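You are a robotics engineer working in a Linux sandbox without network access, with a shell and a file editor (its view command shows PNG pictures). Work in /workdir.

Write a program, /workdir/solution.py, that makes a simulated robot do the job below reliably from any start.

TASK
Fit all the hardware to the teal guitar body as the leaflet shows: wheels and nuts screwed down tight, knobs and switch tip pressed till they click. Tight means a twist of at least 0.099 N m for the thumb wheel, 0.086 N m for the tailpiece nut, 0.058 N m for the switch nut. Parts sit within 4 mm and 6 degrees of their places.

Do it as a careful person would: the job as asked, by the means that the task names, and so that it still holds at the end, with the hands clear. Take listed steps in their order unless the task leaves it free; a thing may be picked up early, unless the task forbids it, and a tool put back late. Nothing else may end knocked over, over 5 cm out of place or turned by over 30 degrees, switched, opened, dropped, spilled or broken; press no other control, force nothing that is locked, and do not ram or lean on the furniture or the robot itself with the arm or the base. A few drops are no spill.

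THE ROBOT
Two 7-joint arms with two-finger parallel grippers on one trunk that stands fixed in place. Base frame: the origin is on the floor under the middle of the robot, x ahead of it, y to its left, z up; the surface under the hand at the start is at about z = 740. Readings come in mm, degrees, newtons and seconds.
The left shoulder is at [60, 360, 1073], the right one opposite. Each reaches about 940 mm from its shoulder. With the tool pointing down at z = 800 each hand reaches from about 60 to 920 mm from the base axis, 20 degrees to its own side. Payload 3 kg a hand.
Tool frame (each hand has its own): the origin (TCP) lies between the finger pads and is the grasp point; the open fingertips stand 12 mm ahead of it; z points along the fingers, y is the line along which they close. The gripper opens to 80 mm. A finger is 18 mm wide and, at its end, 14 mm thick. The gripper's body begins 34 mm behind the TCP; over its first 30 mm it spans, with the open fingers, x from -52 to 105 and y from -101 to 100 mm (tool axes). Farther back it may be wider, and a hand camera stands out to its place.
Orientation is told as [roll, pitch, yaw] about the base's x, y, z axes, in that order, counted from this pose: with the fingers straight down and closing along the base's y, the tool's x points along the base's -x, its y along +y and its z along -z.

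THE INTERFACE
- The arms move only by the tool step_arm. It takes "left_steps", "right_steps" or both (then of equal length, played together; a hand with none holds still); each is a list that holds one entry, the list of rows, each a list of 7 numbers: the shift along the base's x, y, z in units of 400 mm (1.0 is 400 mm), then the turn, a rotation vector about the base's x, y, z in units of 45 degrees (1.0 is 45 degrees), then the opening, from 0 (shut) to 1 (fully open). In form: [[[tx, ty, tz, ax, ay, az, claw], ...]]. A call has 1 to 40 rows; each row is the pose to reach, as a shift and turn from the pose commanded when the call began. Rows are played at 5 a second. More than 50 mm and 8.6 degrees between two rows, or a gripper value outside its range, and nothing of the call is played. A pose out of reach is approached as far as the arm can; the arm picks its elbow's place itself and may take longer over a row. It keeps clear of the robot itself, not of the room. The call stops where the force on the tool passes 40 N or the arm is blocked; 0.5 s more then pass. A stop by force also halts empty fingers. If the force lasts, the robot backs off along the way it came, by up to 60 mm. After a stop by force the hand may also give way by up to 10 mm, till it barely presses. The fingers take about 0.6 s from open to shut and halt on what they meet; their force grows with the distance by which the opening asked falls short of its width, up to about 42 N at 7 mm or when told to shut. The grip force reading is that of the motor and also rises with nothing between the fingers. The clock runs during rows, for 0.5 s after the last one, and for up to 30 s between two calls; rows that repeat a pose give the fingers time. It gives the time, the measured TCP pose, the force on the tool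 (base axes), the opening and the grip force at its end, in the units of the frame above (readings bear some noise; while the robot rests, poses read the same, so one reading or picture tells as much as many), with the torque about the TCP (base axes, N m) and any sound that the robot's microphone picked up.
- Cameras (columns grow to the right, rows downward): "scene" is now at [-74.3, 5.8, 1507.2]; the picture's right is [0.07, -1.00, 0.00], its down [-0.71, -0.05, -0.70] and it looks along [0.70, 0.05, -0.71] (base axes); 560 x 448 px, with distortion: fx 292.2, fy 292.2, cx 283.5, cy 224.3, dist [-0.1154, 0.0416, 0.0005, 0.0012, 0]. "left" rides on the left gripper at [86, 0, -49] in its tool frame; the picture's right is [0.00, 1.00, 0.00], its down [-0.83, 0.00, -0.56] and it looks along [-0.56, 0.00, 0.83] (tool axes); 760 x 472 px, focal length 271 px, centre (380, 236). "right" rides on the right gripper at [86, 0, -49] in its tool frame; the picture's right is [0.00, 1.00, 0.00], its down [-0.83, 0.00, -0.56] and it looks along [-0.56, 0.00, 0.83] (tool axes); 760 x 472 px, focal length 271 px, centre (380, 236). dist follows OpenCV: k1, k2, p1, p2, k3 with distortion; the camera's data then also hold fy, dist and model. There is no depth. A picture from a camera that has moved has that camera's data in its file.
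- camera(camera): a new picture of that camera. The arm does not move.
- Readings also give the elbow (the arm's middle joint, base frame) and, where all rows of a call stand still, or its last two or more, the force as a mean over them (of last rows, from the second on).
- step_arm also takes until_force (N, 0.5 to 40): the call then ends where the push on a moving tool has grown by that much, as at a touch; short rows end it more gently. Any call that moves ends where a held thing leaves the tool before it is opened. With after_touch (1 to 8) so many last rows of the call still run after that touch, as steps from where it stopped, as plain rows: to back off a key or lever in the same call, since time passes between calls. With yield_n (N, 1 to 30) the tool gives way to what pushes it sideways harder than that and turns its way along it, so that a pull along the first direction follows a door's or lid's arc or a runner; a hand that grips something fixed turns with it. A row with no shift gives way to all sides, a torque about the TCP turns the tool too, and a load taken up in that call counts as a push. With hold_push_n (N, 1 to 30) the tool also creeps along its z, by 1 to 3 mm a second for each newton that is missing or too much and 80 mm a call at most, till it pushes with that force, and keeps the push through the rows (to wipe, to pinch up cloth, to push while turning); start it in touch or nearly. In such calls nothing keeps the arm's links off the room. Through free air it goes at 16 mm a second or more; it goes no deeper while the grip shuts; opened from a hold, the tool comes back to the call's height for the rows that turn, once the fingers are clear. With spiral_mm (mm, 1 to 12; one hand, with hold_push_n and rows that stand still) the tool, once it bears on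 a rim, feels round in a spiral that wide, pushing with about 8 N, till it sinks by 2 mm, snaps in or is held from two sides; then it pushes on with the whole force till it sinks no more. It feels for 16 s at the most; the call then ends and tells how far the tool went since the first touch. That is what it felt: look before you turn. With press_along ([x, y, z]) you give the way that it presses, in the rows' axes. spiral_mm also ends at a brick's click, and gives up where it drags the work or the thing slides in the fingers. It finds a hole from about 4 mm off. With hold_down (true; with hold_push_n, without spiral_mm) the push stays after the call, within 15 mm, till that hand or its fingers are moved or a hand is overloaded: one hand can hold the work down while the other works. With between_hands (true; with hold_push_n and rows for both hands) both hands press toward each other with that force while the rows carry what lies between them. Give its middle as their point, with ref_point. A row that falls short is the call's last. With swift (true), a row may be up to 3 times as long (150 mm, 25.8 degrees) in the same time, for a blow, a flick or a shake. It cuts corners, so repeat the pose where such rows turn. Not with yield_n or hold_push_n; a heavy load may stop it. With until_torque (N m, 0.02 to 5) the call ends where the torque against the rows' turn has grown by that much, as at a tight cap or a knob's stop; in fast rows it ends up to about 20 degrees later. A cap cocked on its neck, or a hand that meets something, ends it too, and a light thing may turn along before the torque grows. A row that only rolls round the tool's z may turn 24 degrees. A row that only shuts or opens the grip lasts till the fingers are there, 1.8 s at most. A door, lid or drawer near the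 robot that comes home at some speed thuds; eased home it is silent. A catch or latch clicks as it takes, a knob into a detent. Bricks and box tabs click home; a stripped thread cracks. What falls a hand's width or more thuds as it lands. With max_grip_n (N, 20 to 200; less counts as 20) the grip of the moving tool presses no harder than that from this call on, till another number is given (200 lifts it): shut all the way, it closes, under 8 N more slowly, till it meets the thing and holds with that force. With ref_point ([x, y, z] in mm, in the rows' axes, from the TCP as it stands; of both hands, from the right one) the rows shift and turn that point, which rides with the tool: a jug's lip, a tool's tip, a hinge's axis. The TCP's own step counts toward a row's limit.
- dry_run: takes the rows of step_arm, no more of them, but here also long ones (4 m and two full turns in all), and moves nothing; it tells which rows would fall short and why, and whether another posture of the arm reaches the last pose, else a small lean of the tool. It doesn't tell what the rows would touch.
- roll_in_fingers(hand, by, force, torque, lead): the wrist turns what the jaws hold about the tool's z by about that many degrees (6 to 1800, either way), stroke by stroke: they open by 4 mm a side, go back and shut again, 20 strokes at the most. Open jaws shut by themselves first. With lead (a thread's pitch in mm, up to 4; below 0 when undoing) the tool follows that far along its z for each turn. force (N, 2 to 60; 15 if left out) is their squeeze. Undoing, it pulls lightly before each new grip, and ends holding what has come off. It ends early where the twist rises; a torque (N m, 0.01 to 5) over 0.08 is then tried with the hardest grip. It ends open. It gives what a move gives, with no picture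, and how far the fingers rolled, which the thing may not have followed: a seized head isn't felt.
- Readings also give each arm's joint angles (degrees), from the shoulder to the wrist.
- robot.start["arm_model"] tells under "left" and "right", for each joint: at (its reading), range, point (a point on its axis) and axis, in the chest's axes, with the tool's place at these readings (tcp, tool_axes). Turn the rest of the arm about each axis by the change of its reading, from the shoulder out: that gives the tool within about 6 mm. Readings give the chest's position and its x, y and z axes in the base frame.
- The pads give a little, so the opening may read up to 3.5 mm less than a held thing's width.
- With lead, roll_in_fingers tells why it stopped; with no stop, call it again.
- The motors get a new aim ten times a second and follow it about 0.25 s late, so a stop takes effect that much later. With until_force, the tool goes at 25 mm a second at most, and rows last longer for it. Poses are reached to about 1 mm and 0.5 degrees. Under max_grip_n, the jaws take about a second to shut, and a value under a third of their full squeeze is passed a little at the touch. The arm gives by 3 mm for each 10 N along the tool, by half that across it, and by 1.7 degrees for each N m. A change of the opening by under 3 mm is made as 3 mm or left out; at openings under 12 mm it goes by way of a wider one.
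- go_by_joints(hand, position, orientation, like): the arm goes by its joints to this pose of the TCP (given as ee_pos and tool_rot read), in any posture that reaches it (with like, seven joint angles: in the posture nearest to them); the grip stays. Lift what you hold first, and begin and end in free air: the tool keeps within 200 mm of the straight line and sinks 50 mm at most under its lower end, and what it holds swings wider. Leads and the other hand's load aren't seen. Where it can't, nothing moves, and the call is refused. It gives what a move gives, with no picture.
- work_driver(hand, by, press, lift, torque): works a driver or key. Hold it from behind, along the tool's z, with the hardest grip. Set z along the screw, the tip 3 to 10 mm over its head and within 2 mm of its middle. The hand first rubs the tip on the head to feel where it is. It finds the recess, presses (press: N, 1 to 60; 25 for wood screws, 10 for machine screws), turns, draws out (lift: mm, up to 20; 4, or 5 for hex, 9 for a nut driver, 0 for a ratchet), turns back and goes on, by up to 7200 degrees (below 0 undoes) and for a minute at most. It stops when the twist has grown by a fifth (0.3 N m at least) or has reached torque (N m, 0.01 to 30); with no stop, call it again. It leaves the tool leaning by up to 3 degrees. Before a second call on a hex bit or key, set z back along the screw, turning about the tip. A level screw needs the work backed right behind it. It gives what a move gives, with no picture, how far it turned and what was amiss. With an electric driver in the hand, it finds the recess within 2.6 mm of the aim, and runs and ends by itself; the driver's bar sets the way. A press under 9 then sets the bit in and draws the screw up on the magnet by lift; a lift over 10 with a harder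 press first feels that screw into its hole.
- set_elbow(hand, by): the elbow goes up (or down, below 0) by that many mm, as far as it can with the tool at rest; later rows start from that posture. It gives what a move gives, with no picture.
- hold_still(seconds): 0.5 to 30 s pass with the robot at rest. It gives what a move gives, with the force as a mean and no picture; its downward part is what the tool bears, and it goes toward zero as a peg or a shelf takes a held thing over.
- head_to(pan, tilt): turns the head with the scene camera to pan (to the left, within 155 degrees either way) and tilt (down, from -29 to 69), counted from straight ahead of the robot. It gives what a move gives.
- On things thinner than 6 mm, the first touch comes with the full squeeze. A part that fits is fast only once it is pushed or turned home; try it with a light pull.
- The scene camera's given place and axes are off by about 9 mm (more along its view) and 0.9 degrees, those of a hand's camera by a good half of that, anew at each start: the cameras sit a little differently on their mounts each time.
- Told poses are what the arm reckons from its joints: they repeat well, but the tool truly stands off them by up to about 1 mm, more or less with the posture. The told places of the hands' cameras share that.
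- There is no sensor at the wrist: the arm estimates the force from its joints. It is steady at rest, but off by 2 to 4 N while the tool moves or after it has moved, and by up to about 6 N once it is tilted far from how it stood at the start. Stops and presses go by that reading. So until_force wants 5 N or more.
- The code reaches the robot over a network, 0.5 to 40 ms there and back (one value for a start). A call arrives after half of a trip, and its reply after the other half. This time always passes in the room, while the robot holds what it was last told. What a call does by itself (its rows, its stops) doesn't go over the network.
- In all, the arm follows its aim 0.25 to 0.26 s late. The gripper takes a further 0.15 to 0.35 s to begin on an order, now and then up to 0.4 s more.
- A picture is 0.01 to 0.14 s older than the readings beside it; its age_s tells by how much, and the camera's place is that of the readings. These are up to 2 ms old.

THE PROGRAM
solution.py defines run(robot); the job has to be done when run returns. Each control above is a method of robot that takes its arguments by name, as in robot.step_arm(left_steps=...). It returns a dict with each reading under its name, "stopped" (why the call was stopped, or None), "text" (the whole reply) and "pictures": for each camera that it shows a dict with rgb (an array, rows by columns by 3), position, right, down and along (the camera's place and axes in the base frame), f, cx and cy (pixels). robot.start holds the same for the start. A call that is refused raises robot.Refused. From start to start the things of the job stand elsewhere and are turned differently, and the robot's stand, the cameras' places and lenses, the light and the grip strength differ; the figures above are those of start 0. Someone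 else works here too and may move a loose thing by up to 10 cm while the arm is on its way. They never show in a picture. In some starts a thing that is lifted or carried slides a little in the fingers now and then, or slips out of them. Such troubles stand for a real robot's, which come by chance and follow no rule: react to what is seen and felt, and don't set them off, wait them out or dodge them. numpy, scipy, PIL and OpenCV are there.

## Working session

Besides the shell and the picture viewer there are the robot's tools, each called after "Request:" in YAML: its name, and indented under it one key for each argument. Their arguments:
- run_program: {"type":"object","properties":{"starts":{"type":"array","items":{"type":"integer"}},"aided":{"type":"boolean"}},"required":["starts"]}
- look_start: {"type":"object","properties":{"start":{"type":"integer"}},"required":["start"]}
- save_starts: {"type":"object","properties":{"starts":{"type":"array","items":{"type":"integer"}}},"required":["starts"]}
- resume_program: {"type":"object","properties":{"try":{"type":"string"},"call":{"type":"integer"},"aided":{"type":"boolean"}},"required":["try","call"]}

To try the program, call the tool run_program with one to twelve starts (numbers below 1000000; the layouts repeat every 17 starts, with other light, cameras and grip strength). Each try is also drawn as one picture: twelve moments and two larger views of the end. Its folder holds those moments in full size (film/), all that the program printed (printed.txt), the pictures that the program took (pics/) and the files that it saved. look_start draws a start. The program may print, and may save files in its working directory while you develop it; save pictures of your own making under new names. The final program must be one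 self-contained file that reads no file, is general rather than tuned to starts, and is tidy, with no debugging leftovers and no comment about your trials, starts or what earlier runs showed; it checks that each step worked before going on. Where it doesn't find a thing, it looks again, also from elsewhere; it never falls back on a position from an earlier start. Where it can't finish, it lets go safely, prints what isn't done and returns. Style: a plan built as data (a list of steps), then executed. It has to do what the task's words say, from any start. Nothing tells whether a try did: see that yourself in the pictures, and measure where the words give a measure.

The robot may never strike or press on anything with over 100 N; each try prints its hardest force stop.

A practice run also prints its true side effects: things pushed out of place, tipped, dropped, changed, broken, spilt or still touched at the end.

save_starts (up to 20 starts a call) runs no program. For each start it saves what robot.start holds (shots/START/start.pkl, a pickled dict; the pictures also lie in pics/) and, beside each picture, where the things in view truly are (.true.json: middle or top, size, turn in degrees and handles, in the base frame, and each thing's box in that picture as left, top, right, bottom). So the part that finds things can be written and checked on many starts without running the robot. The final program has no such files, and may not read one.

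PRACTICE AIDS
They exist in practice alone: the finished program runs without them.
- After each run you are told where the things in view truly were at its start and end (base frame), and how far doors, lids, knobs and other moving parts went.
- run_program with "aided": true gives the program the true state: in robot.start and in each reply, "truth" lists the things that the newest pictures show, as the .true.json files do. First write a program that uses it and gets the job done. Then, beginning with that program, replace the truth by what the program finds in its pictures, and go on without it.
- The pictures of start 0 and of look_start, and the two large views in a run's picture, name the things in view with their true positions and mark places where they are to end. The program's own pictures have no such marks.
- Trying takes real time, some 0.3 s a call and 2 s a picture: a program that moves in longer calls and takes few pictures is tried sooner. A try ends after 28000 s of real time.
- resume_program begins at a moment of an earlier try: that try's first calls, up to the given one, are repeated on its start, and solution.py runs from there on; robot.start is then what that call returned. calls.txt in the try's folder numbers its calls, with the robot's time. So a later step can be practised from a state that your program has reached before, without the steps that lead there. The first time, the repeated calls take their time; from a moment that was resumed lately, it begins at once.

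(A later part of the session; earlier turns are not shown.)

```bash
cd /workdir; cp src/*.py src_028/; cat src/30_view.py src/40_find.py
```

```text
# ---------------------------------------------------------------------------------------------
# Pictures, and fitting edges to them
# ---------------------------------------------------------------------------------------------


def is_teal(tones):
    return tones[..., 1:].min(-1) - tones[..., 0] > 0.25


class View:
    """A picture with its camera's pose. A hand's picture also knows the tool's pose and opening."""

    def __init__(self, picture, tcp=None, gap=0.0, mount=np.zeros(6)):
        self.picture, self.gap = picture, gap
        self.camera = pose(picture['position'])
        self.camera[:3, :3] = np.transpose([picture['right'], picture['down'], picture['along']])
        self.blinds = []
        if tcp is not None:
            self.tool = self.camera @ np.linalg.inv(HAND_CAMERA)
            self.tool[:3, 3] = tcp
            self.blinds = [solid.placed(self.tool) for solid in finger_solids(gap) + PALM[:1]]
            self.remount(mount)
        self.tones = np.log(np.asarray(picture['rgb'], np.float32) + 12)

    def remount(self, mount):
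        self.camera = self.tool @ HAND_CAMERA @ nudge(mount)

    def structure(self):
        """The picture's structure tensor, which tells the strength and the direction of its edges."""
        bright = cv2.GaussianBlur(np.exp(self.tones / 2), (0, 0), 0.7)
        du, dv = (cv2.Sobel(bright, -1, *order, scale=1 / 8) for order in ((1, 0), (0, 1)))
        return cv2.GaussianBlur(np.dstack([(du * du).sum(2), (du * dv).sum(2), (dv * dv).sum(2)]), (0, 0), 0.8)

    def teal(self):
        return is_teal(cv2.GaussianBlur(self.tones, (0, 0), 0.8))

    def edge_gaps(self):
        """For each of twelve directions across an edge, how far each pixel is from such an edge."""
        uu, uv, vv = np.moveaxis(self.structure, 2, 0)
        across, strength = np.arctan2(2 * uv, uu - vv) / 2, np.sqrt(np.hypot(uu - vv, 2 * uv))
        pixels, step = np.dstack(np.indices(across.shape)[::-1]), np.dstack([np.cos(across), np.sin(across)])
        ridge = strength >= np.maximum(*(self.sample(pixels + k * step, strength) for k in (1, -1))).clip(EDGE_STRENGTH)
        return np.array([cv2.distanceTransform(np.uint8(~ridge | (np.abs(wrap(across - way, np.pi)) > np.pi / 14)),
                                               cv2.DIST_L2, 3) for way in np.arange(12) * np.pi / 12])

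    @property
    def eye(self):
        return self.camera[:3, 3]

    def project(self, points):
        local = within(self.camera, points)
        flat = local[..., :2] / np.maximum(local[..., 2:], 1e-3)
        if 'dist' in self.picture:
            square = (flat ** 2).sum(-1, keepdims=True)
            flat = flat * (1 + self.picture['dist'][0] * square + self.picture['dist'][1] * square ** 2)
        focal = self.picture['f'], self.picture.get('fy', self.picture['f'])
        return np.clip(flat * focal + (self.picture['cx'] - 0.5, self.picture['cy'] - 0.5), -1e4, 1e4)

    def frames(self, points):
        """Which of the points lie within the picture."""
        pixels = self.project(points)
        return ((pixels > 4) & (pixels < np.array(self.tones.shape[1::-1]) - 5)).all(-1)

    def shows(self, points):
        """Which of the points lie within the picture, clear of the fingers and what they hold."""
        seen = self.frames(points)
        for solid in self.blinds:
            seen &= ~solid.hides(points, self.eye, 1.5)
        return seen

    def sample(self, pixels, image=None):
        """The log colours (or the values of another image) at an array of rows of pixels."""
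        return cv2.remap(self.tones if image is None else image, pixels.astype(np.float32), None,
                         cv2.INTER_LINEAR, borderMode=cv2.BORDER_REPLICATE)

    def across(self, edges):
        """The pixels of edge points, and the unit normals of the edges there."""
        pixels = self.project(edges[:, :3])
        along = self.project(edges[:, :3] + 0.05 * edges[:, 3:]) - pixels
        return pixels, along[:, ::-1] * (-1, 1) / (np.linalg.norm(along, axis=1, keepdims=True) + 1e-12)

    def find_edges(self, pixels, normals, reach):
        """For each pixel, the offset along its normal to the likeliest edge, and that edge's strength."""
        offsets = np.arange(-reach - 2, reach + 2.01, 0.25)
        probes = pixels[:, None] + offsets[:, None] * normals[:, None]
        along = normals[:, None, ::-1] * (-1, 1)
        profile = np.sqrt(np.exp(np.mean([self.sample(probes + k * along) for k in (-1, 0, 1)], axis=0)))
        slope = np.linalg.norm(ndimage.gaussian_filter1d(profile, 2.5, axis=1, order=1), axis=2) * 4
        before, middle, after, offsets = slope[:, :-2], slope[:, 1:-1], slope[:, 2:], offsets[1:-1]
        peaks = (middle > before) & (middle >= after) & (np.abs(offsets) <= reach)
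        best = np.arange(len(pixels)), (peaks * np.sqrt(middle) * np.exp(-0.5 * (offsets / reach) ** 2)).argmax(1)
        shift = 0.5 * (before - after)[best] / ((before - 2 * middle + after)[best] - 1e-9)
        return offsets[best[1]] + 0.25 * np.clip(shift, -1, 1), middle[best] * peaks[best]

    def nearness(self, points, ways, slack):
        """For rows of edge points and their directions, how near each row comes to edges that run like that."""
        pixels = self.project(points)
        du, dv = np.moveaxis(self.project(points + ways) - pixels, 2, 0)
        u, v = np.moveaxis(np.round(pixels).astype(int) % self.tones.shape[1::-1], 2, 0)
        gaps = self.edge_gaps[np.round(np.arctan2(du, -dv) * 12 / np.pi).astype(int) % 12, v, u]
        return (self.frames(points) / (1 + (gaps / slack) ** 2)).mean(1)

    def support(self, edges, slack=1.3):
        """For each edge point, how clearly the picture shows an edge there, from 0 to 1."""
        if not len(edges):
            return np.zeros(0)
        offset, strength = self.find_edges(*self.across(edges), 2.0)
        return np.clip(strength / EDGE_STRENGTH - 0.25, 0, 1) * np.exp(-0.5 * (offset / slack) ** 2)


def fit_edges(sightings, spread, reaches):
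    """Finds the parameters, near zero and of the given spread, that lay edges best on pictures.

    sightings(x) lists (view, edges, place); place(x) sets the view's camera and gives the edges' frame.
    """
    x, weights = np.zeros(len(spread)), 1 / np.square(spread)
    for reach in reaches:
        normal_matrix, pull = np.diag(weights), -weights * x
        for view, edges, place in sightings(x):
            if len(edges) < 3:
                continue
            shifted = [view.project(carry(place(x + step), edges[:, :3])) for step in 0.01 * np.eye(len(x))]
            pixels, normals = view.across(moved(place(x), edges))
            slopes = ((np.array(shifted) - pixels) * normals).sum(2).T / 0.01
            offset, strength = view.find_edges(pixels, normals, reach)
            trust = np.clip(strength / EDGE_STRENGTH - 0.25, 0, 1.5) / (1 + (offset / (0.25 * reach + 0.15)) ** 2)
            normal_matrix += slopes.T @ (slopes * trust[:, None])
            pull += slopes.T @ (trust * offset)
        x = x + np.linalg.solve(normal_matrix, pull)
    return x


# ---------------------------------------------------------------------------------------------
# Finding things
# ---------------------------------------------------------------------------------------------


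def level_grid(centre, half, cell, z):
    x, y = (np.arange(c - h, c + h + cell / 2, cell) for c, h in zip(centre, np.broadcast_to(half, 2)))
    return np.stack(np.meshgrid(x, y, [z], indexing='ij'), -1)[:, :, 0]


def edge_responses(view, grid):
    """For each of eight directions, how clearly an edge runs that way at each point of a level grid."""
    pixels = view.project(grid).astype(np.float32)
    uu, uv, vv = np.moveaxis(view.sample(pixels, view.structure), 2, 0)
    per_x, per_y = np.gradient(pixels, axis=(0, 1))
    seen, responses = view.frames(grid), []
    for turn in np.arange(8, dtype=np.float32) * np.pi / 8:
        u, v = np.moveaxis(per_x * np.cos(turn) + per_y * np.sin(turn), 2, 0)
        along = np.abs(uu * u * u + 2 * uv * u * v + vv * v * v) / (u * u + v * v + 1e-9)
        response = (np.sqrt(np.abs(uu + vv - along)) - 1.3 * np.sqrt(along)) / EDGE_STRENGTH
        responses.append(np.where(seen, np.clip(response, 0, 1), 0.2).astype(np.float32))
    return responses


def match_level(view, edges, centre, half, z, yaws, cell):
    """Slides level edges over the plane at z. Gives the grid, and per cell the best score and its yaw."""
    border = int(np.linalg.norm(edges[:, :2], axis=1).max() / cell) + 2
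    grid = level_grid(centre, np.asarray(half) + border * cell, cell, z)
    responses = {height: edge_responses(view, grid + (0, 0, height)) for height in set(edges[:, 2])}
    grid = grid[border:-border, border:-border]
    best, best_yaw = np.zeros((2, *grid.shape[:2]), np.float32)
    for yaw in yaws:
        turned, score = moved(pose(yaw=yaw), edges), np.zeros_like(best)
        ways = np.round(np.arctan2(turned[:, 4], turned[:, 3]) * 8 / np.pi).astype(int) % 8
        for (i, j), height, way in zip(np.round(turned[:, :2] / cell).astype(int) + border, edges[:, 2], ways):
            score += responses[height][way][i:i + score.shape[0], j:j + score.shape[1]]
        best_yaw[score > best] = yaw
        best = np.maximum(best, score)
    return grid, best / len(edges), best_yaw


def shifted(frame, x):
    """The frame moved by x, y and z, and turned about its own upright by the yaw."""
    result = pose(yaw=x[3]) @ frame
    result[:3, 3] = frame[:3, 3] + x[:3]
    return result


def spot_teal(view):
    """Roughly where the body lies: the middle of the largest teal patch on the plane of its top."""
    grid = level_grid((600, 0), (450, 700), 5, BODY_TOP)
    teal = is_teal(view.sample(view.project(grid))) & view.frames(grid)
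    labels, count = ndimage.label(ndimage.binary_opening(teal, iterations=2))
    areas = np.bincount(labels.ravel())[1:] * 25
    return grid[labels == areas.argmax() + 1].mean(0) if count and areas.max() > 25000 else None


class Body:
    """The guitar body. `parts` are the solids of the parts that are fitted, `doubtful` of one that may be."""

    def __init__(self, frame):
        self.frame, self.parts, self.doubtful = frame, {}, []

    @property
    def solids(self):
        """What stands on its top."""
        return [solid.placed(self.frame) for solid in (*FITTINGS, *self.parts.values())]

    @property
    def bulk(self):
        return [solid.placed(self.frame) for solid in BULK]

    def pocket_at(self, point, margin=0.0):
        """The pocket, grown by the margin, that the point lies in or over; or None."""
        pockets = (pocket.placed(self.frame) for pocket in POCKETS)
        return next((pocket for pocket in pockets if pocket.distance(point[None])[0] < margin), None)

    def room(self, points):
        """How far the points are from its wood. Room over its top and its pockets' floors counts tenfold."""
        rooms = [outside_by(np.c_[self.off_outline(points), 10 * (points[:, 2] - BODY_TOP)])]
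        for pocket in POCKETS:
            local = within(self.frame @ pocket.frame, points)
            rooms.append(np.c_[pocket.half[:2] - np.abs(local[:, :2]), 10 * local[:, 2]].min(1))
        return np.max(rooms, axis=0)

    def relief(self):
        """The height of its wood and of what stands on it, on a grid of 2 mm in its own frame."""
        grid = level_grid((0, 0), 300, 2, 0)
        points = grid.reshape(-1, 3)
        heights = np.where(self.off_outline(carry(self.frame, points)) < 0, 0, TABLE - BODY_TOP)
        for pocket in POCKETS:
            heights[pocket.distance(points) < 0] = pocket.frame[2, 3]
        for solid in (*FITTINGS, *self.parts.values()):
            under = solid.distance(points + (0, 0, solid.frame[2, 3] + solid.half[2])) < -0.9
            heights[under] = np.maximum(heights[under], solid.frame[2, 3] + solid.height)
        return heights.reshape(grid.shape[:2])

    def off_outline(self, points):
        """How far the points lie outside its outline, seen from above."""
        cells = (within(self.frame, points)[:, :2] + 300) / 4
        return ndimage.map_coordinates(OFF_OUTLINE, cells.T, order=1, mode='nearest')

    def covered(self, view):
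        """An image that is 1 where the view ought to show its bare top and doesn't, and 0 elsewhere."""
        bare = np.zeros(view.tones.shape[:2], np.float32)
        cv2.fillPoly(bare, [view.project(carry(self.frame, OUTLINE[:, :3])).astype(np.int32)], 1)
        shapes = [carry(solid.frame, solid.corners()) for solid in self.solids + view.blinds]
        shapes += [carry(self.frame @ pocket.frame, pocket.rim(-pocket.frame[2, 3])[:, :3]) for pocket in POCKETS]
        for shape in shapes:
            cv2.fillConvexPoly(bare, cv2.convexHull(view.project(shape).astype(np.int32)), 0)
        return cv2.erode(bare, np.ones((5, 5))) * ~view.teal

    def edges(self, view, frame):
        """The edges of the body and of the round parts on it that the view would show, were it at that frame."""
        eye = within(frame, view.eye)
        far = OUTLINE[:, 4] * (eye[0] - OUTLINE[:, 0]) + 10 < OUTLINE[:, 3] * (eye[1] - OUTLINE[:, 1])
        own = np.vstack([RECESSES, OUTLINE[far]] + [solid.edges(eye)[0] for solid in FITTINGS])
        parts = [*self.parts.values(), *self.doubtful]
        edges = np.vstack([unhidden(own, eye, parts, 1.5)]
                          + [solid.edges(eye)[0][::2] for solid in self.parts.values() if solid.round])
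        edges = edges[view.shows(carry(frame, edges[:, :3]))]
        return unhidden(edges, eye, FITTINGS + parts)

    def track(self, view, guess):
        """The frame near the guess that fits the view, and the share of its edges found there."""
        fits = []
        for offset in ((0, 0), (4, 0), (-4, 0), (0, 4), (0, -4)):
            start = guess @ pose((*offset, 0))
            place = functools.partial(shifted, start)
            frame = place(fit_edges(lambda x: [(view, self.edges(view, place(x)), place)],
                                    (5, 5, 0.3, 3), (8, 6, 4, 3, 2, 1.5)))
            support = view.support(moved(frame, self.edges(view, frame)))
            fits.append((frame, support.sum() / max(len(support), 60)))
            if fits[-1][1] > 0.7:
                break
        return max(fits, key=lambda fit: fit[1])

    def search(self, view, centre, half, yaws):
        """The best frame in a square of the plane and among the yaws, and the share of its edges found."""
        grid, score, yaw = match_level(view, np.vstack([RECESSES[::2], OUTLINE]), centre, half, BODY_TOP, yaws, 2.0)
        best = np.unravel_index(score.argmax(), score.shape)
        return self.track(view, pose(grid[best], yaw[best]))


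def pad_sightings(views, mount):
    for view in views:
        def on_tool(x, view=view):
            view.remount(mount + x[:6])
            return view.tool
        yield view, pad_edges(view.gap), on_tool


def mount_from_pads(views):
    """How a camera sits on its mount, from where it sees the dark pads beside the white fingers."""
    shifts = np.array(list(itertools.product(range(-14, 15), range(-14, 15), range(-26, 27, 2))), float)
    pairs = [((8.8, 11.8, z), (8.8, 6.5, z), 0.7) for z in (7, 2, -3)]
    pairs += [((x, 11, -8), (x, 5, -6), 0.7) for x in (4, -4)]
    pairs += [((8.8, y, 12), (8.8, y, 7.5), 0.3) for y in (4, 7)]
    score = 0
    for view, side, (light, dark, cap) in itertools.product(views, (1, -1), pairs):
        local = within(HAND_CAMERA, (np.array([light, dark]) + (0, view.gap / 2, 0)) * (1, side, 1))
        local = local[:, None] - shifts
        pixels = local[..., :2] / local[..., 2:] * view.picture['f'] + (view.picture['cx'], view.picture['cy'])
        step = -np.diff(view.sample(pixels - 0.5).mean(2), axis=0)[0]
        score = score + np.minimum(step if cap > 0.5 else np.abs(step), cap)
    mount = np.r_[shifts[np.argmax(score)], 0, 0, 0]
    return mount + fit_edges(lambda x: pad_sightings(views, mount), MOUNT_SPREAD, (5, 4, 3, 2, 2))


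def calibrate(views, body, mount):
    """Refines a camera's mount on the pads and the body. Gives it, and the share of edges found."""
    def sightings(x):
        yield from pad_sightings(views, mount)
        for view in views:
            def on_body(x, view=view):
                view.remount(mount + x[:6])
                return shifted(body.frame, x[6:])
            yield view, body.edges(view, on_body(x))[::2], on_body
    x = fit_edges(sightings, MOUNT_SPREAD + (4, 4, 0.6, 2), (12, 10, 8, 6, 5, 4, 3, 2, 1.5, 1.5))
    share = min(view.support(moved(place(x), edges)).mean() for view, edges, place in sightings(x))
    body.frame = shifted(body.frame, x[6:])
    return mount + x[:6], share
```

```bash
cd /workdir; cat src/45_parts.py src/47_room.py src/50_arm.py
```

```text
@dataclass(eq=False)
class Part:
    """A part at a frame. `tilt` is the way it lies, or will lie once it is put down.

    One that is `askew` has come to rest on or against other things.
    """
    kind: Kind
    frame: np.ndarray
    tilt: int = 0
    score: float = 1.0
    askew: bool = False

    @property
    def ground(self):
        """The frame under its middle, which is level unless it is askew."""
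        return self.frame @ np.linalg.inv(self.kind.rest(self.tilt))

    @property
    def on_stand(self):
        return self.kind.stand and abs(self.ground[2, 3] - TABLE - self.kind.stand) < 1.2

    @property
    def on_body(self):
        return self.ground[2, 3] > TABLE + 10 and not self.on_stand

    @property
    def top(self):
        return self.ground[2, 3] + self.kind.extent(self.tilt)[2]

    @property
    def turns(self):
        """The period of its yaw as it lies, or 0 where the yaw doesn't matter."""
        return 360 if self.tilt == 90 else 0 if self.kind.solid.round else 180

    @property
    def reversed(self):
        """The same shape at the same place, with its top and its underside exchanged."""
        return replace(self.kind.lying(180 - self.tilt, self.ground[:3, 3], heading(self.ground) + 180), score=self.score)

    @property
    def solid(self):
        return self.kind.solid.placed(self.frame)

    @property
    def middle(self):
        return carry(self.frame, (0, 0, self.kind.solid.height / 2))

    @property
    def width(self):
        """Its size along the y of the frame that it is given in: between the fingers, for a held part."""
        return 2 * self.kind.solid.half[np.abs(self.frame[1, :3]).argmax()]

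    def edges(self, view, screens=()):
        """The outline, creases and marks that the view would show of it."""
        return [unhidden(edges[view.shows(edges[:, :3])], view.eye, screens, 1.0)
                for edges in self.solid.edges(view.eye)]


def refine(part, views, screens=(), reaches=(4, 3, 2, 1.5), spread=None):
    """The part, shifted and turned about its middle till its edges fit the views.

    Unless it is askew or a spread is given for the shift and the turn, it stays on its support.
    """
    centre = pose(part.middle, heading(part.frame))

    def place(x):
        return centre @ nudge(x) @ np.linalg.inv(centre) @ part.frame

    def sightings(x):
        for view in views:
            edges = np.vstack(replace(part, frame=place(x)).edges(view, screens))
            yield view, moved(np.linalg.inv(place(x)), edges), place
    free = (5, 5, 6, 20, 20, 15) if part.askew else (3, 3, 0.2, 0.01, 0.01, 6 if part.turns else 0.01)
    return replace(part, frame=place(fit_edges(sightings, spread or free, reaches)))


def colour_at(view, edges, teal_counts):
    """The median log colour at the points, or None if there are none."""
    if not len(edges):
        return None
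    tones = view.sample(view.project(edges[None, :, :3]))[0]
    return np.median(tones if teal_counts or is_teal(tones).all() else tones[~is_teal(tones)], axis=0)


def colour_match(part, view):
    """How well the part's top and sides, against what lies round it, have its colour; from 0 to 1.

    The body has colours of its own: there, orange is judged by itself, and other parts only have to stand out.
    """
    solid = part.solid
    sides = moved(solid.frame, solid.rim(0.4 * solid.height, 0.2))
    sides = sides[~solid.hides(sides[:, :3], view.eye, -0.5)]
    around = moved(solid.frame, solid.rim(0, -9))
    around = around[~solid.hides(around[:, :3], view.eye, 3)]
    top = moved(solid.frame, solid.rim(solid.height, solid.inset + 2))
    top, sides, around = (colour_at(view, edges, part.on_body) for edges in (top, sides, around))
    faces = np.array([top, top if sides is None else sides])
    red, green, blue = (faces - (0 if around is None else around)).T
    if part.on_body and part.kind.colour == 'orange':
        return float(np.clip((faces[:, 0] - faces[:, 1]).mean() / 0.15 - 1.3, 0, 1))
    if part.on_body:
        return 0.0 if is_teal(top) else min(np.abs([red, green, blue]).max() / 0.3, 1)
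    light = (red + green + blue) / 3
    tints = {'top': light[0], 'darkest': light.min(), 'redness': (red - green).max(),
             'warmth': (red - blue).max(), 'top warmth': (red - blue)[0]}
    return max(np.prod([np.clip(min(tints[tint] - low, high - tints[tint]) / 0.15 + 1, 0, 1)
                        for tint, (low, high) in look.items()]) for look in COLOURS[part.kind.colour])


def shape_match(part, view, screens=()):
    """How well the view shows the part's edges, from 0 to 1, and what share of its outline is in sight.

    The short edges of a box count as much as its long ones.
    """
    outline, creases, marks = part.edges(view, screens)
    groups = [(outline, 3), (creases, 1), (marks, 2)]
    if not part.solid.round:
        sides = np.vstack([outline, creases])
        long = np.abs(sides[:, 3:] @ part.frame[:3, 1]) > 0.9
        groups = [(sides[long], 2), (sides[~long], 2), (marks, 2)]
    groups = [(view.support(edges, 0.7 if part.solid.round else 1.2).mean(), weight)
              for edges, weight in groups if len(edges) > 3]
    match = sum(support * weight for support, weight in groups) / max(1, sum(weight for _, weight in groups))
    return match, len(outline) / len(part.solid.edges(view.eye)[0])


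def spot_contrast(part, view):
    """How much the part's spots stand out from the face round them, were it lying that way."""
    contrasts = []
    for x, y, z, radius in part.kind.spots:
        probes = np.vstack([circle(x, y, z, 0.25 * radius), circle(x, y, z, radius + 1.3)])[:, :3]
        shifts = level_grid((0, 0), 1.8, 0.6, 0).reshape(-1, 1, 3)
        tones = view.sample(view.project(carry(part.frame, probes + shifts)))
        middle, (low, high) = tones[:, :10].mean(1), np.percentile(tones[:, 10:], (10, 90), axis=1)
        contrasts.append(np.maximum(low - middle, middle - high).max())
    return float(np.percentile(contrasts, 75))


def appraise(part, views, screens=()):
    """The part with its score: how surely the views show it there. Near views count most."""
    scores, weights = [0.0], [1e-9]
    for view in views:
        match, share = shape_match(part, view, screens)
        if share > 0.5:
            scores.append(match * colour_match(part, view))
            weights.append((300 * share / np.linalg.norm(view.eye - part.middle)) ** 3)
    return replace(part, score=float(np.average(scores, weights=weights)))


def propose(view, model, centre, half, base):
    """Places on the level `base` at which the view may show a part that lies like the model."""
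    solid, (x, y, z) = model.kind.solid, model.kind.extent(model.tilt)
    if model.tilt == 90:
        edges = np.vstack([rectangle(0, 0, height, x, y) for height in ((z / 2,) if solid.round else (0, z))])
    else:
        edges = np.vstack([solid.rim(z, solid.inset), solid.rim(0), *(solid.marks if len(solid.marks) < 3 else ())])
    cell, yaws = (1.25, range(0, model.turns // 2 or 1, 15)) if solid.round else (2.0, range(0, 180, 3))
    grid, score, yaw = match_level(view, edges[::1 + len(edges) // 90], centre, half, base, yaws, cell)
    peaks = np.argwhere((score == ndimage.maximum_filter(score, 7)) & (score > 0.35))
    for i, j in sorted(peaks, key=lambda peak: -score[tuple(peak)]):
        for flip in range(0, model.turns or 1, 180):
            yield model.kind.lying(model.tilt, (*grid[i, j, :2], base), yaw[i, j] + flip)


def find_parts(views, models, centre, half, base, allowed, screens=()):
    """The parts like these models that the views may show on the level `base`, or on their stands."""
    for model, view in itertools.product(models, views):
        for level in {base, base + model.kind.stand}:
            likely = (part for part in propose(view, model, centre, half, level) if allowed(part)
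                      and view.shows(part.middle[None])[0] and colour_match(part, view) > 0.3)
            for part in itertools.islice(likely, 8):
                part = refine(part, [view], screens, (7, 5, 3, 2) if part.tilt != part.kind.tilt else (3, 2))
                yield appraise(refine(part, views, screens, (2, 1.5)), views, screens)


def askew_part(kind, middle, turn):
    """The part with that middle and those axes, named by the way of lying that it is nearest to."""
    _, y, z = (turn if turn[2, 2] > 0 else turn * (-1, 1, -1)).T
    if kind.solid.round:
        y = np.cross((0, 0, 1), z) / np.hypot(*z[:2])
    frame = pose(middle - z * kind.solid.height / 2)
    frame[:3, :3] = np.transpose([np.cross(y, z), y, z])
    if frame[2, 0] > 0:
        frame = frame @ pose(yaw=180)
    return Part(kind, frame, 90 if kind.may_tip and -frame[2, 0] > frame[2, 2] else 0, askew=True)


def find_askew(views, kind, body, swarms=12, size=100):
    """The parts of a kind that may lean on the body or on what stands on it.

    Swarms of poses set out from where all views show something strange. Of each swarm, the poses
    that fit the pictures best are kept, varied less and less, and let down on the body's relief.
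    """
    grid, covers = level_grid((0, 0), 220, 3, 15), [body.covered(view) for view in views]
    odds = np.min([ndimage.gaussian_filter(view.sample(view.project(carry(body.frame, grid)), cover), 4)
                   for view, cover in zip(views, covers)], axis=0).ravel() ** 2
    if odds.max() < 0.003:
        return
    solid, relief, chance, count = kind.solid, body.relief(), np.random.default_rng(0), swarms * size
    edges = moved(pose((0, 0, -solid.half[2])), np.vstack([solid.rim(0), solid.rim(solid.height), *solid.marks[:2]]))
    edges, core = edges[::1 + len(edges) // 90], (solid.core() - (0, 0, solid.half[2]))[::2]
    places = chance.choice(grid.reshape(-1, 3), count, p=odds / odds.sum())
    turns = Rotation.from_euler('yz', chance.uniform(-1, 1, (count, 2)) * (90 if kind.may_tip else 45, 180), degrees=True)
    for spread in np.geomspace(1, 0.15, 30):
        places = (places + chance.normal(0, 6 * spread, (count, 3))) * (1, 1, 0)
        turns = Rotation.from_rotvec(chance.normal(0, 10 * spread, (count, 3)), degrees=True) * turns
        axes = turns.as_matrix().transpose(0, 2, 1)
        x, y, z = np.moveaxis(core @ axes + places[:, None], 2, 0)
        places[:, 2] = (ndimage.map_coordinates(relief, [x / 2 + 150, y / 2 + 150], order=0) - z).max(1)
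        places[:, 2] += chance.normal(1, 1.5, count)
        inner, outer = (carry(body.frame, points @ axes + places[:, None]) for points in (core, edges[:, :3]))
        merits = sum(view.nearness(outer, edges[:, 3:] @ axes @ body.frame[:3, :3].T, 12 * spread)
                     + view.sample(view.project(inner), cv2.GaussianBlur(cover / 2 - view.teal, (0, 0), 8 * spread)).mean(1)
                     for view, cover in zip(views, covers))
        best = np.argsort(-merits.reshape(swarms, size))[:, np.arange(size) % (size // 3)]
        best = (best + size * np.arange(swarms)[:, None]).ravel()
        places, turns = places[best], turns[best]
    screens = body.bulk + body.solids
    for place, turn in zip(places[::size], turns[::size].as_matrix()):
        part = askew_part(kind, carry(body.frame, place), body.frame[:3, :3] @ turn)
        part = appraise(refine(part, views, screens, (5, 4, 3, 2, 1.5)), views, screens)
        if part.score > 0.68:
            yield replace(part, score=0.9 * part.score)


def likeliest(parts, wanted):
    """The parts that are likely enough, best first, each at a place of its own.

    A part beyond the wanted kinds has to be the likelier.
    """
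    chosen = []
    for part in sorted(parts, key=lambda part: -part.score):
        surplus = [other.kind for other in chosen].count(part.kind) >= wanted.count(part.kind)
        if part.score > (0.6 if surplus else 0.35) and not any(overlap(part, other) for other in chosen):
            chosen.append(part)
    return chosen


def overlap(a, b):
    """Whether two parts would take up the same room, seen from above."""
    return any(p.solid.distance(np.r_[q.middle[:2], p.middle[2]][None], filled=True)[0] < 0.7 * q.kind.solid.half[0]
               for p, q in ((a, b), (b, a)))


def find_table_front(views, body):
    """The x of the table's front edge: the last long, straight edge before the body. None if unseen."""
    grid = level_grid((body.frame[0, 3] - 270, body.frame[1, 3]), (150, 560), 1.5, TABLE)
    beside = np.abs(grid[0, :, 1] - body.frame[1, 3]) > 230
    along_y = np.max([edge_responses(view, grid)[4] for view in views], axis=0)[:, beside].mean(1)
    rows = np.flatnonzero(along_y > 0.7)
    return grid[rows[-1], 0, 0] - 2 if len(rows) else None


def find_table_side(views, front, middle, sign):
    """The y at which the table ends on that side of the middle, or at which it leaves the arms' reach."""
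    grid = level_grid((front + 260, middle + sign * 480), (240, 100), 1.5, TABLE)[:, ::sign]
    along_x = np.max([edge_responses(view, grid)[0] for view in views], axis=0).mean(0)
    return grid[0, np.append(np.flatnonzero(along_x > 0.85), -1)[0], 1]


def find_leaflet(views, wall, body):
    """The frame of the leaflet that leans before the wall, and the share of its edges found."""
    places = level_grid((wall - 210, body.frame[1, 3]), (70, 280), 4, TABLE).reshape(-1, 1, 3)
    edges, trials = LEAFLET_EDGES[::3], []
    for yaw in range(-8, 9, 2):
        turned, score = moved(pose(yaw=yaw), edges), 0
        for view in views:
            pixels = view.project(places + turned[:, :3])
            u, v = np.moveaxis(view.project(places + turned[:, :3] + turned[:, 3:]) - pixels, 2, 0)
            uu, uv, vv = np.moveaxis(view.sample(pixels, view.structure), 2, 0)
            along = np.abs(uu * u * u + 2 * uv * u * v + vv * v * v) / (u * u + v * v + 1e-9)
            response = np.clip((np.sqrt(np.abs(uu + vv - along)) - 1.3 * np.sqrt(along)) / EDGE_STRENGTH * 2, 0, 1)
            score = score + np.where(view.frames(places + turned[:, :3]), response, 0.2).mean(1)
        trials.append((score.max(), yaw, places[score.argmax(), 0]))
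    _, yaw, place = max(trials, key=lambda trial: trial[0])
    guess = pose(place, yaw)

    def sightings(x):
        for view in views:
            edges = LEAFLET_EDGES[view.shows(carry(shifted(guess, x), LEAFLET_EDGES[:, :3]))]
            yield view, edges, lambda x: shifted(guess, x)
    x = fit_edges(sightings, (5, 5, 0.5, 2), (4, 3, 2, 2))
    support = np.concatenate([view.support(moved(place(x), edges)) for view, edges, place in sightings(x)])
    return shifted(guess, x), support.sum() / max(len(support), 150)


# ---------------------------------------------------------------------------------------------
# The arms
# ---------------------------------------------------------------------------------------------

FULL_GRIP, FIRM_GRIP, LIGHT_GRIP = 200, 34, 20
TOUCH = 7.0


class Trouble(Exception):
    """Something didn't go as it should."""


class Arm:
    """One arm. `held` is the part in its fingers, in the tool's frame."""

    def __init__(self, robot, side):
        self.robot, self.side, self.sign = robot, side, 1 if side == 'left' else -1
        self.shoulder = np.array([60, 360 * self.sign, 1073])
        self.mid_wrist = -45 * self.sign
        self.rest = np.array([330.0, 560 * self.sign, 1000, 0, 0])
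        self.mount, self.held, self.clicked = np.zeros(6), None, False
        self.read(robot.start)
        self.opening, self.plain_joints = self.gap, self.joints

    def read(self, reply):
        at, angles, self.joints, force, torque, self.gap = (reply[f'{self.side}_{name}'] for name in (
            'ee_pos', 'tool_rot', 'joint angles', 'ft_force', 'ft_torque', 'finger_gap'))
        self.tool = pose(at)
        self.tool[:3, :3] = Rotation.from_euler('xyz', angles, degrees=True).as_matrix() * (-1, 1, -1)
        wound = self.bearing(at) + self.sign * self.joints[6]
        self.aim = np.r_[at, wound + wrap(angles[2] - wound), angles[1]]
        self.push, self.twist = force[2], torque[2]
        self.clicked |= any(row.startswith('heard') and ('snap' in row or 'click' in row)
                            for row in reply['text'].splitlines())

    def bearing(self, point):
        return np.degrees(np.arctan2(point[1] - self.shoulder[1], point[0] - self.shoulder[0]))

    def winding(self, aim):
        """How far the wrist is wound from the middle of its range at the aim."""
        tool = tool_pose(aim)
        wrist = carry(tool, (0, 0, -210))
        forearm = (wrist - self.shoulder - (0, 0, 0.2 * apart(wrist, self.shoulder))) @ tool[:3, :2]
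        plain = aim[3] - self.bearing(wrist)
        return plain + wrap(np.degrees(np.arctan2(-forearm[1], -forearm[0])) - plain) - self.mid_wrist

    def wind(self, aim):
        """The aim, with its yaw counted as the wrist has to wind for it."""
        return aim - (0, 0, 0, 360 * round(self.winding(aim) / 360), 0)

    def reaches(self, aim, spare=1.0):
        """Whether the aim lies within the arm's reach and the wrist's range, with something to spare."""
        tool = tool_pose(aim)
        wrist = carry(tool, (0, 0, -210)) - self.shoulder
        along = wrist @ tool[:3, 2]
        stretch = np.hypot(along, np.linalg.norm(wrist - along * tool[:3, 2]) - 88)
        return (214 + 10 * spare < stretch < 718 - 10 * spare and abs(self.winding(aim)) < 158 - 20 * spare
                and self.sign * aim[1] > -320)

    def rows(self, stations):
        """The rows that lead to the stations. A turn of over 180 degrees keeps its sense."""
        rows = []
        for aim in stations:
            turn = Rotation.from_matrix(tool_pose(aim)[:3, :3] @ self.tool[:3, :3].T).as_rotvec(degrees=True)
            if abs(aim[3] - self.aim[3]) > 150 and turn[2] * (aim[3] - self.aim[3]) < 0:
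                turn *= 1 - 360 / np.linalg.norm(turn)
            rows.append([*(aim[:3] - self.aim[:3]) / 400, *turn / 45])
        return rows

    def steps(self, rows):
        return {f'{self.side}_steps': [[[*map(float, row), float(np.clip(self.opening / 80, 0, 1))] for row in rows]]}

    def can_follow(self, aims):
        rows = self.rows(between([self.aim, *aims], 150, 45))
        return len(rows) <= 40 and 'fall short' not in self.robot.dry_run(**self.steps(rows))['text']

    def play(self, rows, **options):
        """Plays the rows, and tells whether they ran to their end."""
        try:
            reply = self.robot.step_arm(**self.steps(rows), **options)
        except self.robot.Refused as refusal:
            raise Trouble(f'a move was refused: {refusal}') from refusal
        self.read(reply)
        if self.held and (self.gap < 3 or 'left the tool' in str(reply['stopped'])):
            name, self.held = self.held.kind.name, None
            raise Trouble(f'the {name} has left the fingers')
        return not reply['stopped']

    def spans(self, width):
        """Whether the shut fingers have a thing of that width between them."""
        return width - 4 < self.gap < width + 2.5

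    def go(self, *aims, stride=35.0, swing=8.0, **options):
        """Moves through the aims, and tells whether it did so without a stop."""
        stations = between([self.aim, *aims], stride, swing)
        return all(self.play(self.rows(stations[first:first + 25]), **options) for first in range(0, len(stations), 25))

    def move(self, *aims, **options):
        """Moves through the aims in free air, and makes sure that it has arrived."""
        if not self.go(*aims, **options):
            raise Trouble(f'the {self.side} hand was stopped on its way')
        if np.abs(self.aim - aims[-1]).max() > 8:
            raise Trouble(f'the {self.side} hand fell short of its aim')

    def feel_to(self, *aims, stride=5.0):
        """Moves slowly through the aims till it touches something. Tells whether it met nothing."""
        return self.go(*aims, stride=stride, until_force=TOUCH)

    def roll(self, by, sink=0.0, swing=23.0):
        """Turns the upright hand about its own axis, and lets it sink as it turns."""
        last = np.r_[0, 0, -sink / 400, -self.tool[:3, 2] * by / 45]
        if not self.play(np.linspace(0, last, int(abs(by) / swing) + 2)[1:]):
            raise Trouble(f'the {self.side} hand was stopped as it turned')

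    def unwind(self):
        """Goes to rest by the joints, in the posture that the arm began with."""
        with contextlib.suppress(self.robot.Refused):
            self.read(self.robot.go_by_joints(hand=self.side, position=self.rest[:3].tolist(), orientation=[0, 0, 0],
                                              like=list(self.plain_joints)))

    def stay(self, count=1, **options):
        return self.play(np.zeros((count, 6)), **options)

    def open(self, gap):
        self.held, self.opening = None, min(gap, 80.0)
        self.stay(2)

    def close(self, force=FULL_GRIP):
        """Shuts the fingers. A jolt halts them, so they may have to be told again."""
        self.opening = 0.0
        for _ in range(3):
            if self.stay(3, max_grip_n=force):
                break

    def look(self):
        self.stay()
        return View(self.robot.camera(camera=self.side)['pictures'][self.side], self.aim[:3], self.gap, self.mount)


def camera_aim(eye, yaw, pitch):
    """The aim that brings the hand's camera to the given point."""
    return np.r_[np.subtract(eye, carry(tool_pose((0, 0, 0, yaw, pitch)), HAND_CAMERA[:3, 3])), yaw, pitch]


def backed(aim, height):
    """The aim, drawn back along the fingers till the TCP is at least at that height."""
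    along = tool_pose(aim)[:3, 2]
    return aim + np.r_[along, 0, 0] * max(0.0, height - aim[2]) / along[2]


def lifted(aim, by):
    return aim + (0, 0, by, 0, 0)
```

```bash
cd /workdir; cat src/60_bench.py
```

```text
# ---------------------------------------------------------------------------------------------
# What is known of the table, and planning among those things
# ---------------------------------------------------------------------------------------------

CARRY_LEVEL = BODY_TOP + 42
STEEPEST, FLATTEST = 50, -30


@dataclass(frozen=True)
class Grip:
    """A way to take a part: the tool's yaw from the part's, a skew on top of that, and its pitch.

    The TCP lies `along` from the part's middle, and the open fingers leave `room` on each side.
    They span the whole part, or pinch the `wall` on that side (1 or -1) of its window. A part that
    is askew is taken `rise` over its middle. One that is put down from this grip is tilted less by `righting`.
    """
    turn: float
    pitch: float = 0.0
    skew: float = 0.0
    along: float = 0.0
    room: float = 7.0
    righting: int = 0
    wall: int = 0
    rise: float = 0.0

    def width(self, part):
        """The size of what comes between the fingers."""
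        axis = 0 if self.turn % 180 else 1
        whole = part.kind.extent(part.tilt)[axis]
        return (whole - part.kind.solid.window[axis]) / 2 if self.wall else whole

    def slope(self, part):
        """The sine of the part's slope from one finger to the other."""
        return abs((part.ground @ pose(yaw=self.turn))[2, 1])

    def spot(self, part):
        """The middle of what comes between the fingers, in the frame under the part."""
        across = self.wall * (replace(self, wall=0).width(part) - self.width(part)) / 2
        return carry(pose(yaw=self.turn), (self.along, across, part.kind.extent(part.tilt)[2] / 2))

    def aim(self, part):
        """Where the hand takes the part. One that sticks out of a pocket can be taken by its ends, from outside it."""
        (x, y, z), base, height = carry(part.ground, self.spot(part)), part.ground[2, 3], part.kind.extent(part.tilt)[2]
        hold = 0.6 * height if part.tilt == 90 or self.righting else part.kind.hold
        by_its_ends = part.tilt == 90 and self.turn % 180 and part.top > BODY_TOP + 5
        lowest = max(base if part.on_body else TABLE, BODY_TOP if by_its_ends else 0) + fingers_below(self.pitch) + 0.8
        return np.array([x, y, z + self.rise if part.askew else max(base + hold, lowest),
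                         heading(part.ground) + self.turn + self.skew, self.pitch])

    def opening(self, part):
        skew, lean = np.radians(abs(self.skew)), self.slope(part) * part.kind.extent(part.tilt)[2]
        return min(80, round(self.width(part) / np.cos(skew) + FINGER_WIDTH * np.tan(skew) + lean + 2 * self.room))

    def held(self, part, aim):
        """The part in the tool's frame, once the fingers have closed at the aim and squared it."""
        tool, (x, _, z) = tool_pose(aim), part.ground[:3, 2] @ pose(yaw=aim[3])[:3, :3]
        spot, turn = carry(part.ground, self.spot(part)), self.turn % (part.turns or 1)
        squared = part.kind.lying(part.tilt, -carry(pose(yaw=-self.turn), self.spot(part)), -turn)
        frame = np.linalg.inv(tool) @ pose(spot, aim[3], np.degrees(np.arctan2(x, z))) @ squared.frame
        frame[1, 3] -= within(tool, spot)[1]
        return Part(part.kind, frame, part.tilt - self.righting)


def turns_of(part):
    """The yaws from the part's own at which the fingers span it."""
    return (90, 270) if part.kind.long else range(0, 360, 90 if part.turns else 15)


def grips_of(part, pitches, skews=(0,), alongs=(0,)):
    """Groups of grips with these pitches, skews and offsets, the plainest first."""
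    ways = sorted(itertools.product(pitches, skews, alongs), key=lambda way: np.abs(way).sum())
    return [[Grip(turn, pitch, *way, room) for turn in turns_of(part)
             for way in set(itertools.product((skew, -skew), (along, -along)))]
            for (pitch, skew, along), room in itertools.product(ways, (7, 4))]


def leaning_grips(part):
    """Groups of grips for a part that is askew, at which both pads meet it. The deepest come first."""
    height = part.kind.extent(part.tilt)[2]
    sides = [(turn, 0) for turn in turns_of(part)]
    sides += itertools.product((0, 90, 180, 270), (1, -1)) if part.kind.solid.window else ()
    groups = [[Grip(turn, pitch, 0, sign * along, room, 0, wall, rise) for turn, wall in sides for sign in {1, -1 if along else 1}]
              for pitch, rise, along, room in itertools.product((0, 15, -15, 30), (6, 10, height / 2 + 8), (0, 6, 20), (7, 4))]
    groups = [[grip for grip in grips if grip.slope(part) * grip.width(part) < height / 2 + 4
               and abs(grip.along) < 0.3 * replace(grip, turn=grip.turn + 90, wall=0).width(part)] for grips in groups]
    return [grips for grips in groups if grips]


def useful_grips(part):
    """Groups of grips with which the part can be set in or, where it has fallen over, be righted."""
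    if part.askew:
        return []
    if part.tilt == 0:
        return grips_of(part, (0, 10, -10, 20, -20))
    if part.tilt == part.kind.tilt:
        return [[Grip(0, STEEPEST)]]
    turns = range(0, 360, part.turns or 15)
    return [[Grip(turn, STEEPEST, along=5, room=room, righting=90) for turn in turns] for room in (7, 4)]


def moving_grips(part):
    """Groups of grips with which the part can be moved to another spot."""
    if part.askew:
        return leaning_grips(part)
    alongs = (0, 15, 30) if part.kind.long else (0, 4, 8)
    return grips_of(part, (0, 10, -10, 20, -20, 30, -28, 38, 46, 50), (0, 20, 35, 50) if part.turns else (0,), alongs)


class Bench:
    """The body, the loose parts and the fixed things, and ways for a hand among them.

    `misses` are parts that were taken to be there and could not be had; `level` is the height
    at which a hand passes over everything.
    """

    def __init__(self):
        self.body, self.front, self.sides, self.leaflet = None, None, None, None
        self.loose, self.fixtures, self.stand, self.lumps = [], [], [], []
        self.caution, self.level, self.out_of_reach, self.misses = 1.0, CARRY_LEVEL, [], []

    def furnish(self, front, sides, leaflet, width):
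        """Takes note of the table, and of the wall, the sill and the leaflet with its prop, with margins."""
        self.front, self.sides = front, sides
        self.leaflet = span((0, 195), (-width / 2, width / 2), (0, 300)).placed(leaflet)
        self.fixtures = [span((front + 595, 2000), (-2000, 2000), (0, 2000)),
                         span((front + 534, 2000), (leaflet[1, 3], 2000), (847, 888))]
        self.fixtures += [span((-4, depth), (-half, half), (-8, 301)).placed(leaflet @ LEAFLET_FACE)
                          for depth, half in ((12, width / 2 + 3), (180, width / 2 - 80))]

    def note_parts(self, parts):
        """Takes these as the loose parts. A part that lies on its stand tells where that is."""
        self.loose = parts
        for part in parts:
            if part.on_stand and part.score > 0.45:
                self.stand = [Solid(size, pose((*part.middle[:2], TABLE))) for size in ((60, 9), (24, 26))]

    def parts_of(self, kind, least):
        """The loose parts of a kind that have at least that score."""
        return [part for part in self.loose if part.kind is kind and part.score > least]

    def exchange(self, part, *others):
        """Takes these, or nothing, in the place of a loose part."""
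        self.note_parts([known for known in self.loose if known is not part] + list(others))

    def as_known(self, part):
        """A part just seen, as it was put down if its two ends look alike, and less likely for each miss there."""
        exchanged = any(known.kind is part.kind and apart(known.middle, part.middle) < 22
                        and known.frame[:3, 2] @ part.frame[:3, 2] < -0.5 for known in self.loose)
        misses = sum(miss.kind is part.kind and np.linalg.norm(miss.middle - part.middle) < 5 for miss in self.misses)
        return replace(part.reversed if exchanged and not part.kind.spots else part, score=part.score * 0.75 ** misses)

    def may_lie(self, part):
        """Whether a loose part can lie like that: on bare table, on its stand, on the body or in a pocket."""
        point, (x, y, base) = part.middle[None], part.ground[:3, 3]
        if part.askew:
            return part.on_body and part.ground[2, 2] > 0.5
        if not part.on_body:
            return (self.front < x < self.front + 590 and self.sides[0] < y < self.sides[1]
                    and self.body.off_outline(point)[0] > 4 and self.leaflet.distance(point)[0] > 2
                    and (part.on_stand or all(solid.distance(point)[0] > 0 for solid in self.stand)))
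        pocket = self.body.pocket_at(point[0], 0 if base < BODY_TOP - 10 else -8) if part.solid.round else None
        return (abs(base - (pocket or self.body).frame[2, 3]) < 3 and self.body.off_outline(point)[0] < 0
                and all(solid.distance(point)[0] > 4 for solid in self.body.solids))

    @property
    def solids(self):
        loose = [part.solid for part in self.loose if part.score > 0.45]
        return self.fixtures + self.stand + self.lumps + loose + (self.body.solids if self.body else [])

    def clearance(self, aims, opening, held=None):
        """The least room round the hand and what it holds, at these aims.

        Room over the table counts tenfold, as its height is well known.
        """
        points = hand_points(round(opening))
        points = np.vstack([points, held.solid.surface(8)]) if held else points
        points = np.vstack([carry(tool_pose(aim), points) for aim in aims])
        low = points[points[:, 2] < self.level + 10]
        rooms = [30, 10 * (points[:, 2].min() - TABLE)] + [solid.distance(points).min() for solid in self.fixtures]
        if len(low) and self.body:
            rooms.append(self.body.room(low).min())
            bounds = span(*zip(low.min(0), low.max(0)))
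            rooms += [solid.distance(low).min() for solid in self.solids[len(self.fixtures):]
                      if bounds.distance(solid.frame[None, :3, 3])[0] < 30 + max(solid.size)]
        return min(rooms)

    def above(self, aim, held=None):
        """The aim, drawn back till the hand and what it holds pass over everything."""
        points = hand_points(40) if held is None else np.vstack([hand_points(40), held.solid.surface(30)])
        return backed(aim, aim[2] + self.level - carry(tool_pose(aim), points)[:, 2].min())

    def approach_room(self, arm, aim, opening):
        """The room that the open hand has on its way down to the aim; none at all where it doesn't reach."""
        top = self.above(aim)
        if not (arm.reaches(aim, self.caution) and arm.reaches(top, self.caution / 2)) or any(
                other is arm and (np.abs(goal - top) < 25).all() for other, goal in self.out_of_reach):
            return -np.inf
        room = self.clearance([aim], opening)
        if room < -3:
            return room
        return min(room, self.clearance(between([aim, top], 20, 1), opening))

    def route(self, arm, goal, opening):
        """Aims that lead the hand from where it is to the goal, clear of everything."""
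        start, level = arm.aim, max(arm.aim[2], goal[2])
        need = min(6, *(self.clearance([aim], opening, arm.held) - 1 for aim in (start, goal)))
        depths = (420, 520) if self.front is None else self.front + np.array([300, 220, 140, 60])
        detours = [[np.r_[x, start[1], level, a[3:]], np.r_[x, goal[1], level, b[3:]]]
                   for a, b in ((start, goal), (start, start), (goal, goal)) for x in depths]
        for spare in (0.0, None):
            for detour in [[]] + detours:
                stations = between([start, *detour, goal], 20, 10)
                if ((spare is None or all(arm.reaches(aim, spare) for aim in stations))
                        and all(self.clearance([aim], opening, arm.held) >= need for aim in stations)
                        and arm.can_follow([*detour, goal])):
                    return [*detour, goal]
        self.out_of_reach.append((arm, goal))
        raise Trouble(f'no way is clear for the {arm.side} hand')

    def best_grip(self, arm, part, grips):
        """Of these grips the one with most room that winds the wrist least, or None."""
        def merit(grip):
            aim = arm.wind(grip.aim(part))
            room = self.approach_room(arm, aim, grip.opening(part))
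            return -np.inf if room < 2.5 * self.caution else min(room, grip.room - 0.7) - abs(aim[3] - arm.bearing(aim)) / 150
        merits = [merit(grip) for grip in grips]
        return grips[int(np.argmax(merits))] if np.isfinite(max(merits)) else None

    def seat_aim(self, arm, step, held, yaw, height):
        """The aim that brings the held part to a height over its place, as far as the fingers allow."""
        aim = arm.wind(aim_of(self.body.frame @ step.frame(height, yaw) @ np.linalg.inv(held.frame)))
        return lifted(aim, max(0, self.body.frame[2, 3] + fingers_below(aim[4]) + 0.9 - aim[2]))

    def seat_yaw(self, arm, step, held, least):
        """The yaw on the body at which that hand sets the held part in best, with at least that room; or None."""
        def merit(yaw):
            aim = self.seat_aim(arm, step, held, yaw, step.start)
            over = self.seat_aim(arm, step, held, yaw, CARRY_LEVEL - BODY_TOP)
            room = self.approach_room(arm, aim, held.width + 5) if arm.reaches(over) else -np.inf
            view_off = apart(carry(pose(aim[:3], aim[3]), (60, 0, 0)), self.body.frame[:3, 3])
            return -np.inf if room < least else min(room, 7) - view_off / 60 - abs(aim[3] - arm.bearing(aim)) / 150
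        yaws = range(0, 360, 15) if step.kind.solid.round else (0, 180)
        merits = [merit(yaw) for yaw in yaws]
        return yaws[int(np.argmax(merits))] if np.isfinite(max(merits)) else None

    def useful_grip(self, arms, part, step):
        """An arm and a grip that take the part and set it in or right it; or None."""
        for arm, grips in itertools.product(arms, useful_grips(part)):
            grip = self.best_grip(arm, part, grips)
            if grip and (grip.righting or self.seat_yaw(arm, step, grip.held(part, grip.aim(part)), 0) is not None):
                return arm, grip
        return None

    def put_downs(self, arm, held, near):
        """Aims at which the hand can put the held part on bare table, nearest first, and the part as it would lie."""
        _, _, _, turn, pitch = aim_of(np.linalg.inv(held.ground))
        pitch = np.clip(pitch, FLATTEST, STEEPEST)
        in_hand = replace(held, frame=tool_pose((0, 0, 0, turn, pitch)) @ held.frame)
        bottom = carry(in_hand.frame, held.kind.solid.corners())[:, 2].min()
        offset = np.r_[-in_hand.middle[:2], max(0.3 - bottom, fingers_below(pitch) + 0.8)]
        spots = level_grid((self.front + 210, np.mean(self.sides)), (130, np.ptp(self.sides) / 2 - 90), 28, TABLE + 4)
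        spots = spots.reshape(-1, 3)
        room = np.min([self.body.off_outline(spots)] + [solid.distance(spots) for solid in (self.leaflet, *self.solids)],
                      axis=0) - max(held.kind.solid.size) / 2
        costs = np.linalg.norm(spots[:, :2] - near[:2], axis=1) - 6 * np.minimum(room, 45)
        for spot in spots[[i for i in np.argsort(costs) if room[i] > 12]]:
            for yaw in sorted(range(-180, 180, 30), key=abs):
                part = held.kind.lying(held.tilt, (*spot[:2], TABLE), yaw)
                aim = arm.wind(np.r_[carry(part.ground, offset), yaw + turn, pitch])
                if arm.reaches(aim, 2) and self.approach_room(arm, aim, min(80, held.width + 20)) > 5:
                    yield aim, part

    def way_to_take(self, arms, part, step):
        """An arm and a grip for the part, and an aim to put it down at if it can't be set in at once; or None."""
        useful = self.useful_grip(arms, part, step)
        if useful and not useful[1].righting:
            return (*useful, None)
        daring, others = copy.copy(self), copy.copy(self)
        daring.caution, others.loose = 0.25, [other for other in self.loose if other is not part and not other.on_body]
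        ways = ((arm, grip) for bench, arm, grips in itertools.product((self, daring), arms, moving_grips(part))
                if (grip := bench.best_grip(arm, part, grips)))
        near = (part.middle + 2 * carry(self.body.frame, (*step.place, 0))) / 3
        for arm, grip in itertools.islice(itertools.chain([useful] if useful else [], ways), 8):
            put_downs = others.put_downs(arm, grip.held(part, grip.aim(part)), near)
            for aim, staged in itertools.islice(put_downs, 0, 600, 1 if part.turns or grip.righting else 5):
                if others.useful_grip(arms, staged, step):
                    return arm, grip, aim
        return None

    def viewpoint(self, arms, point, eye):
        """An arm and an aim that have the point in sight from near the eye; or None."""
        ways = [(arm, arm.wind(self.above(np.r_[carry(pose(point, yaw), (shift, 0, 0)), yaw, pitch])))
                for arm in arms for yaw in range(0, 360, 20) for pitch, shift in ((0, 0), (25, 0), (50, 0), (50, 45))]
        ways.sort(key=lambda way: np.linalg.norm(carry(tool_pose(way[1]), HAND_CAMERA[:3, 3]) - eye) + 25 * arms.index(way[0]))
        return next((way for way in ways if self.approach_room(*way, 80) > 8), None)

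    def upright_aims(self, arm, step, height, opening):
        """The longest run of yaws at which the upright hand has room over the step's place, as aims."""
        at = carry(self.body.frame, (*step.place, height))
        aims = [np.r_[at, arm.bearing(at) + wound, 0] for wound in arm.mid_wrist + np.arange(-144, 145, 12)]
        free = [arm.reaches(aim, 0.5) and arm.reaches(self.above(aim), 0.5)
                and self.clearance([aim, lifted(aim, 15)], opening) > 1 for aim in aims]
        runs = [[aim for aim, _ in run] for fits, run in itertools.groupby(zip(aims, free), lambda pair: pair[1]) if fits]
        return max(runs, key=len, default=[])
```

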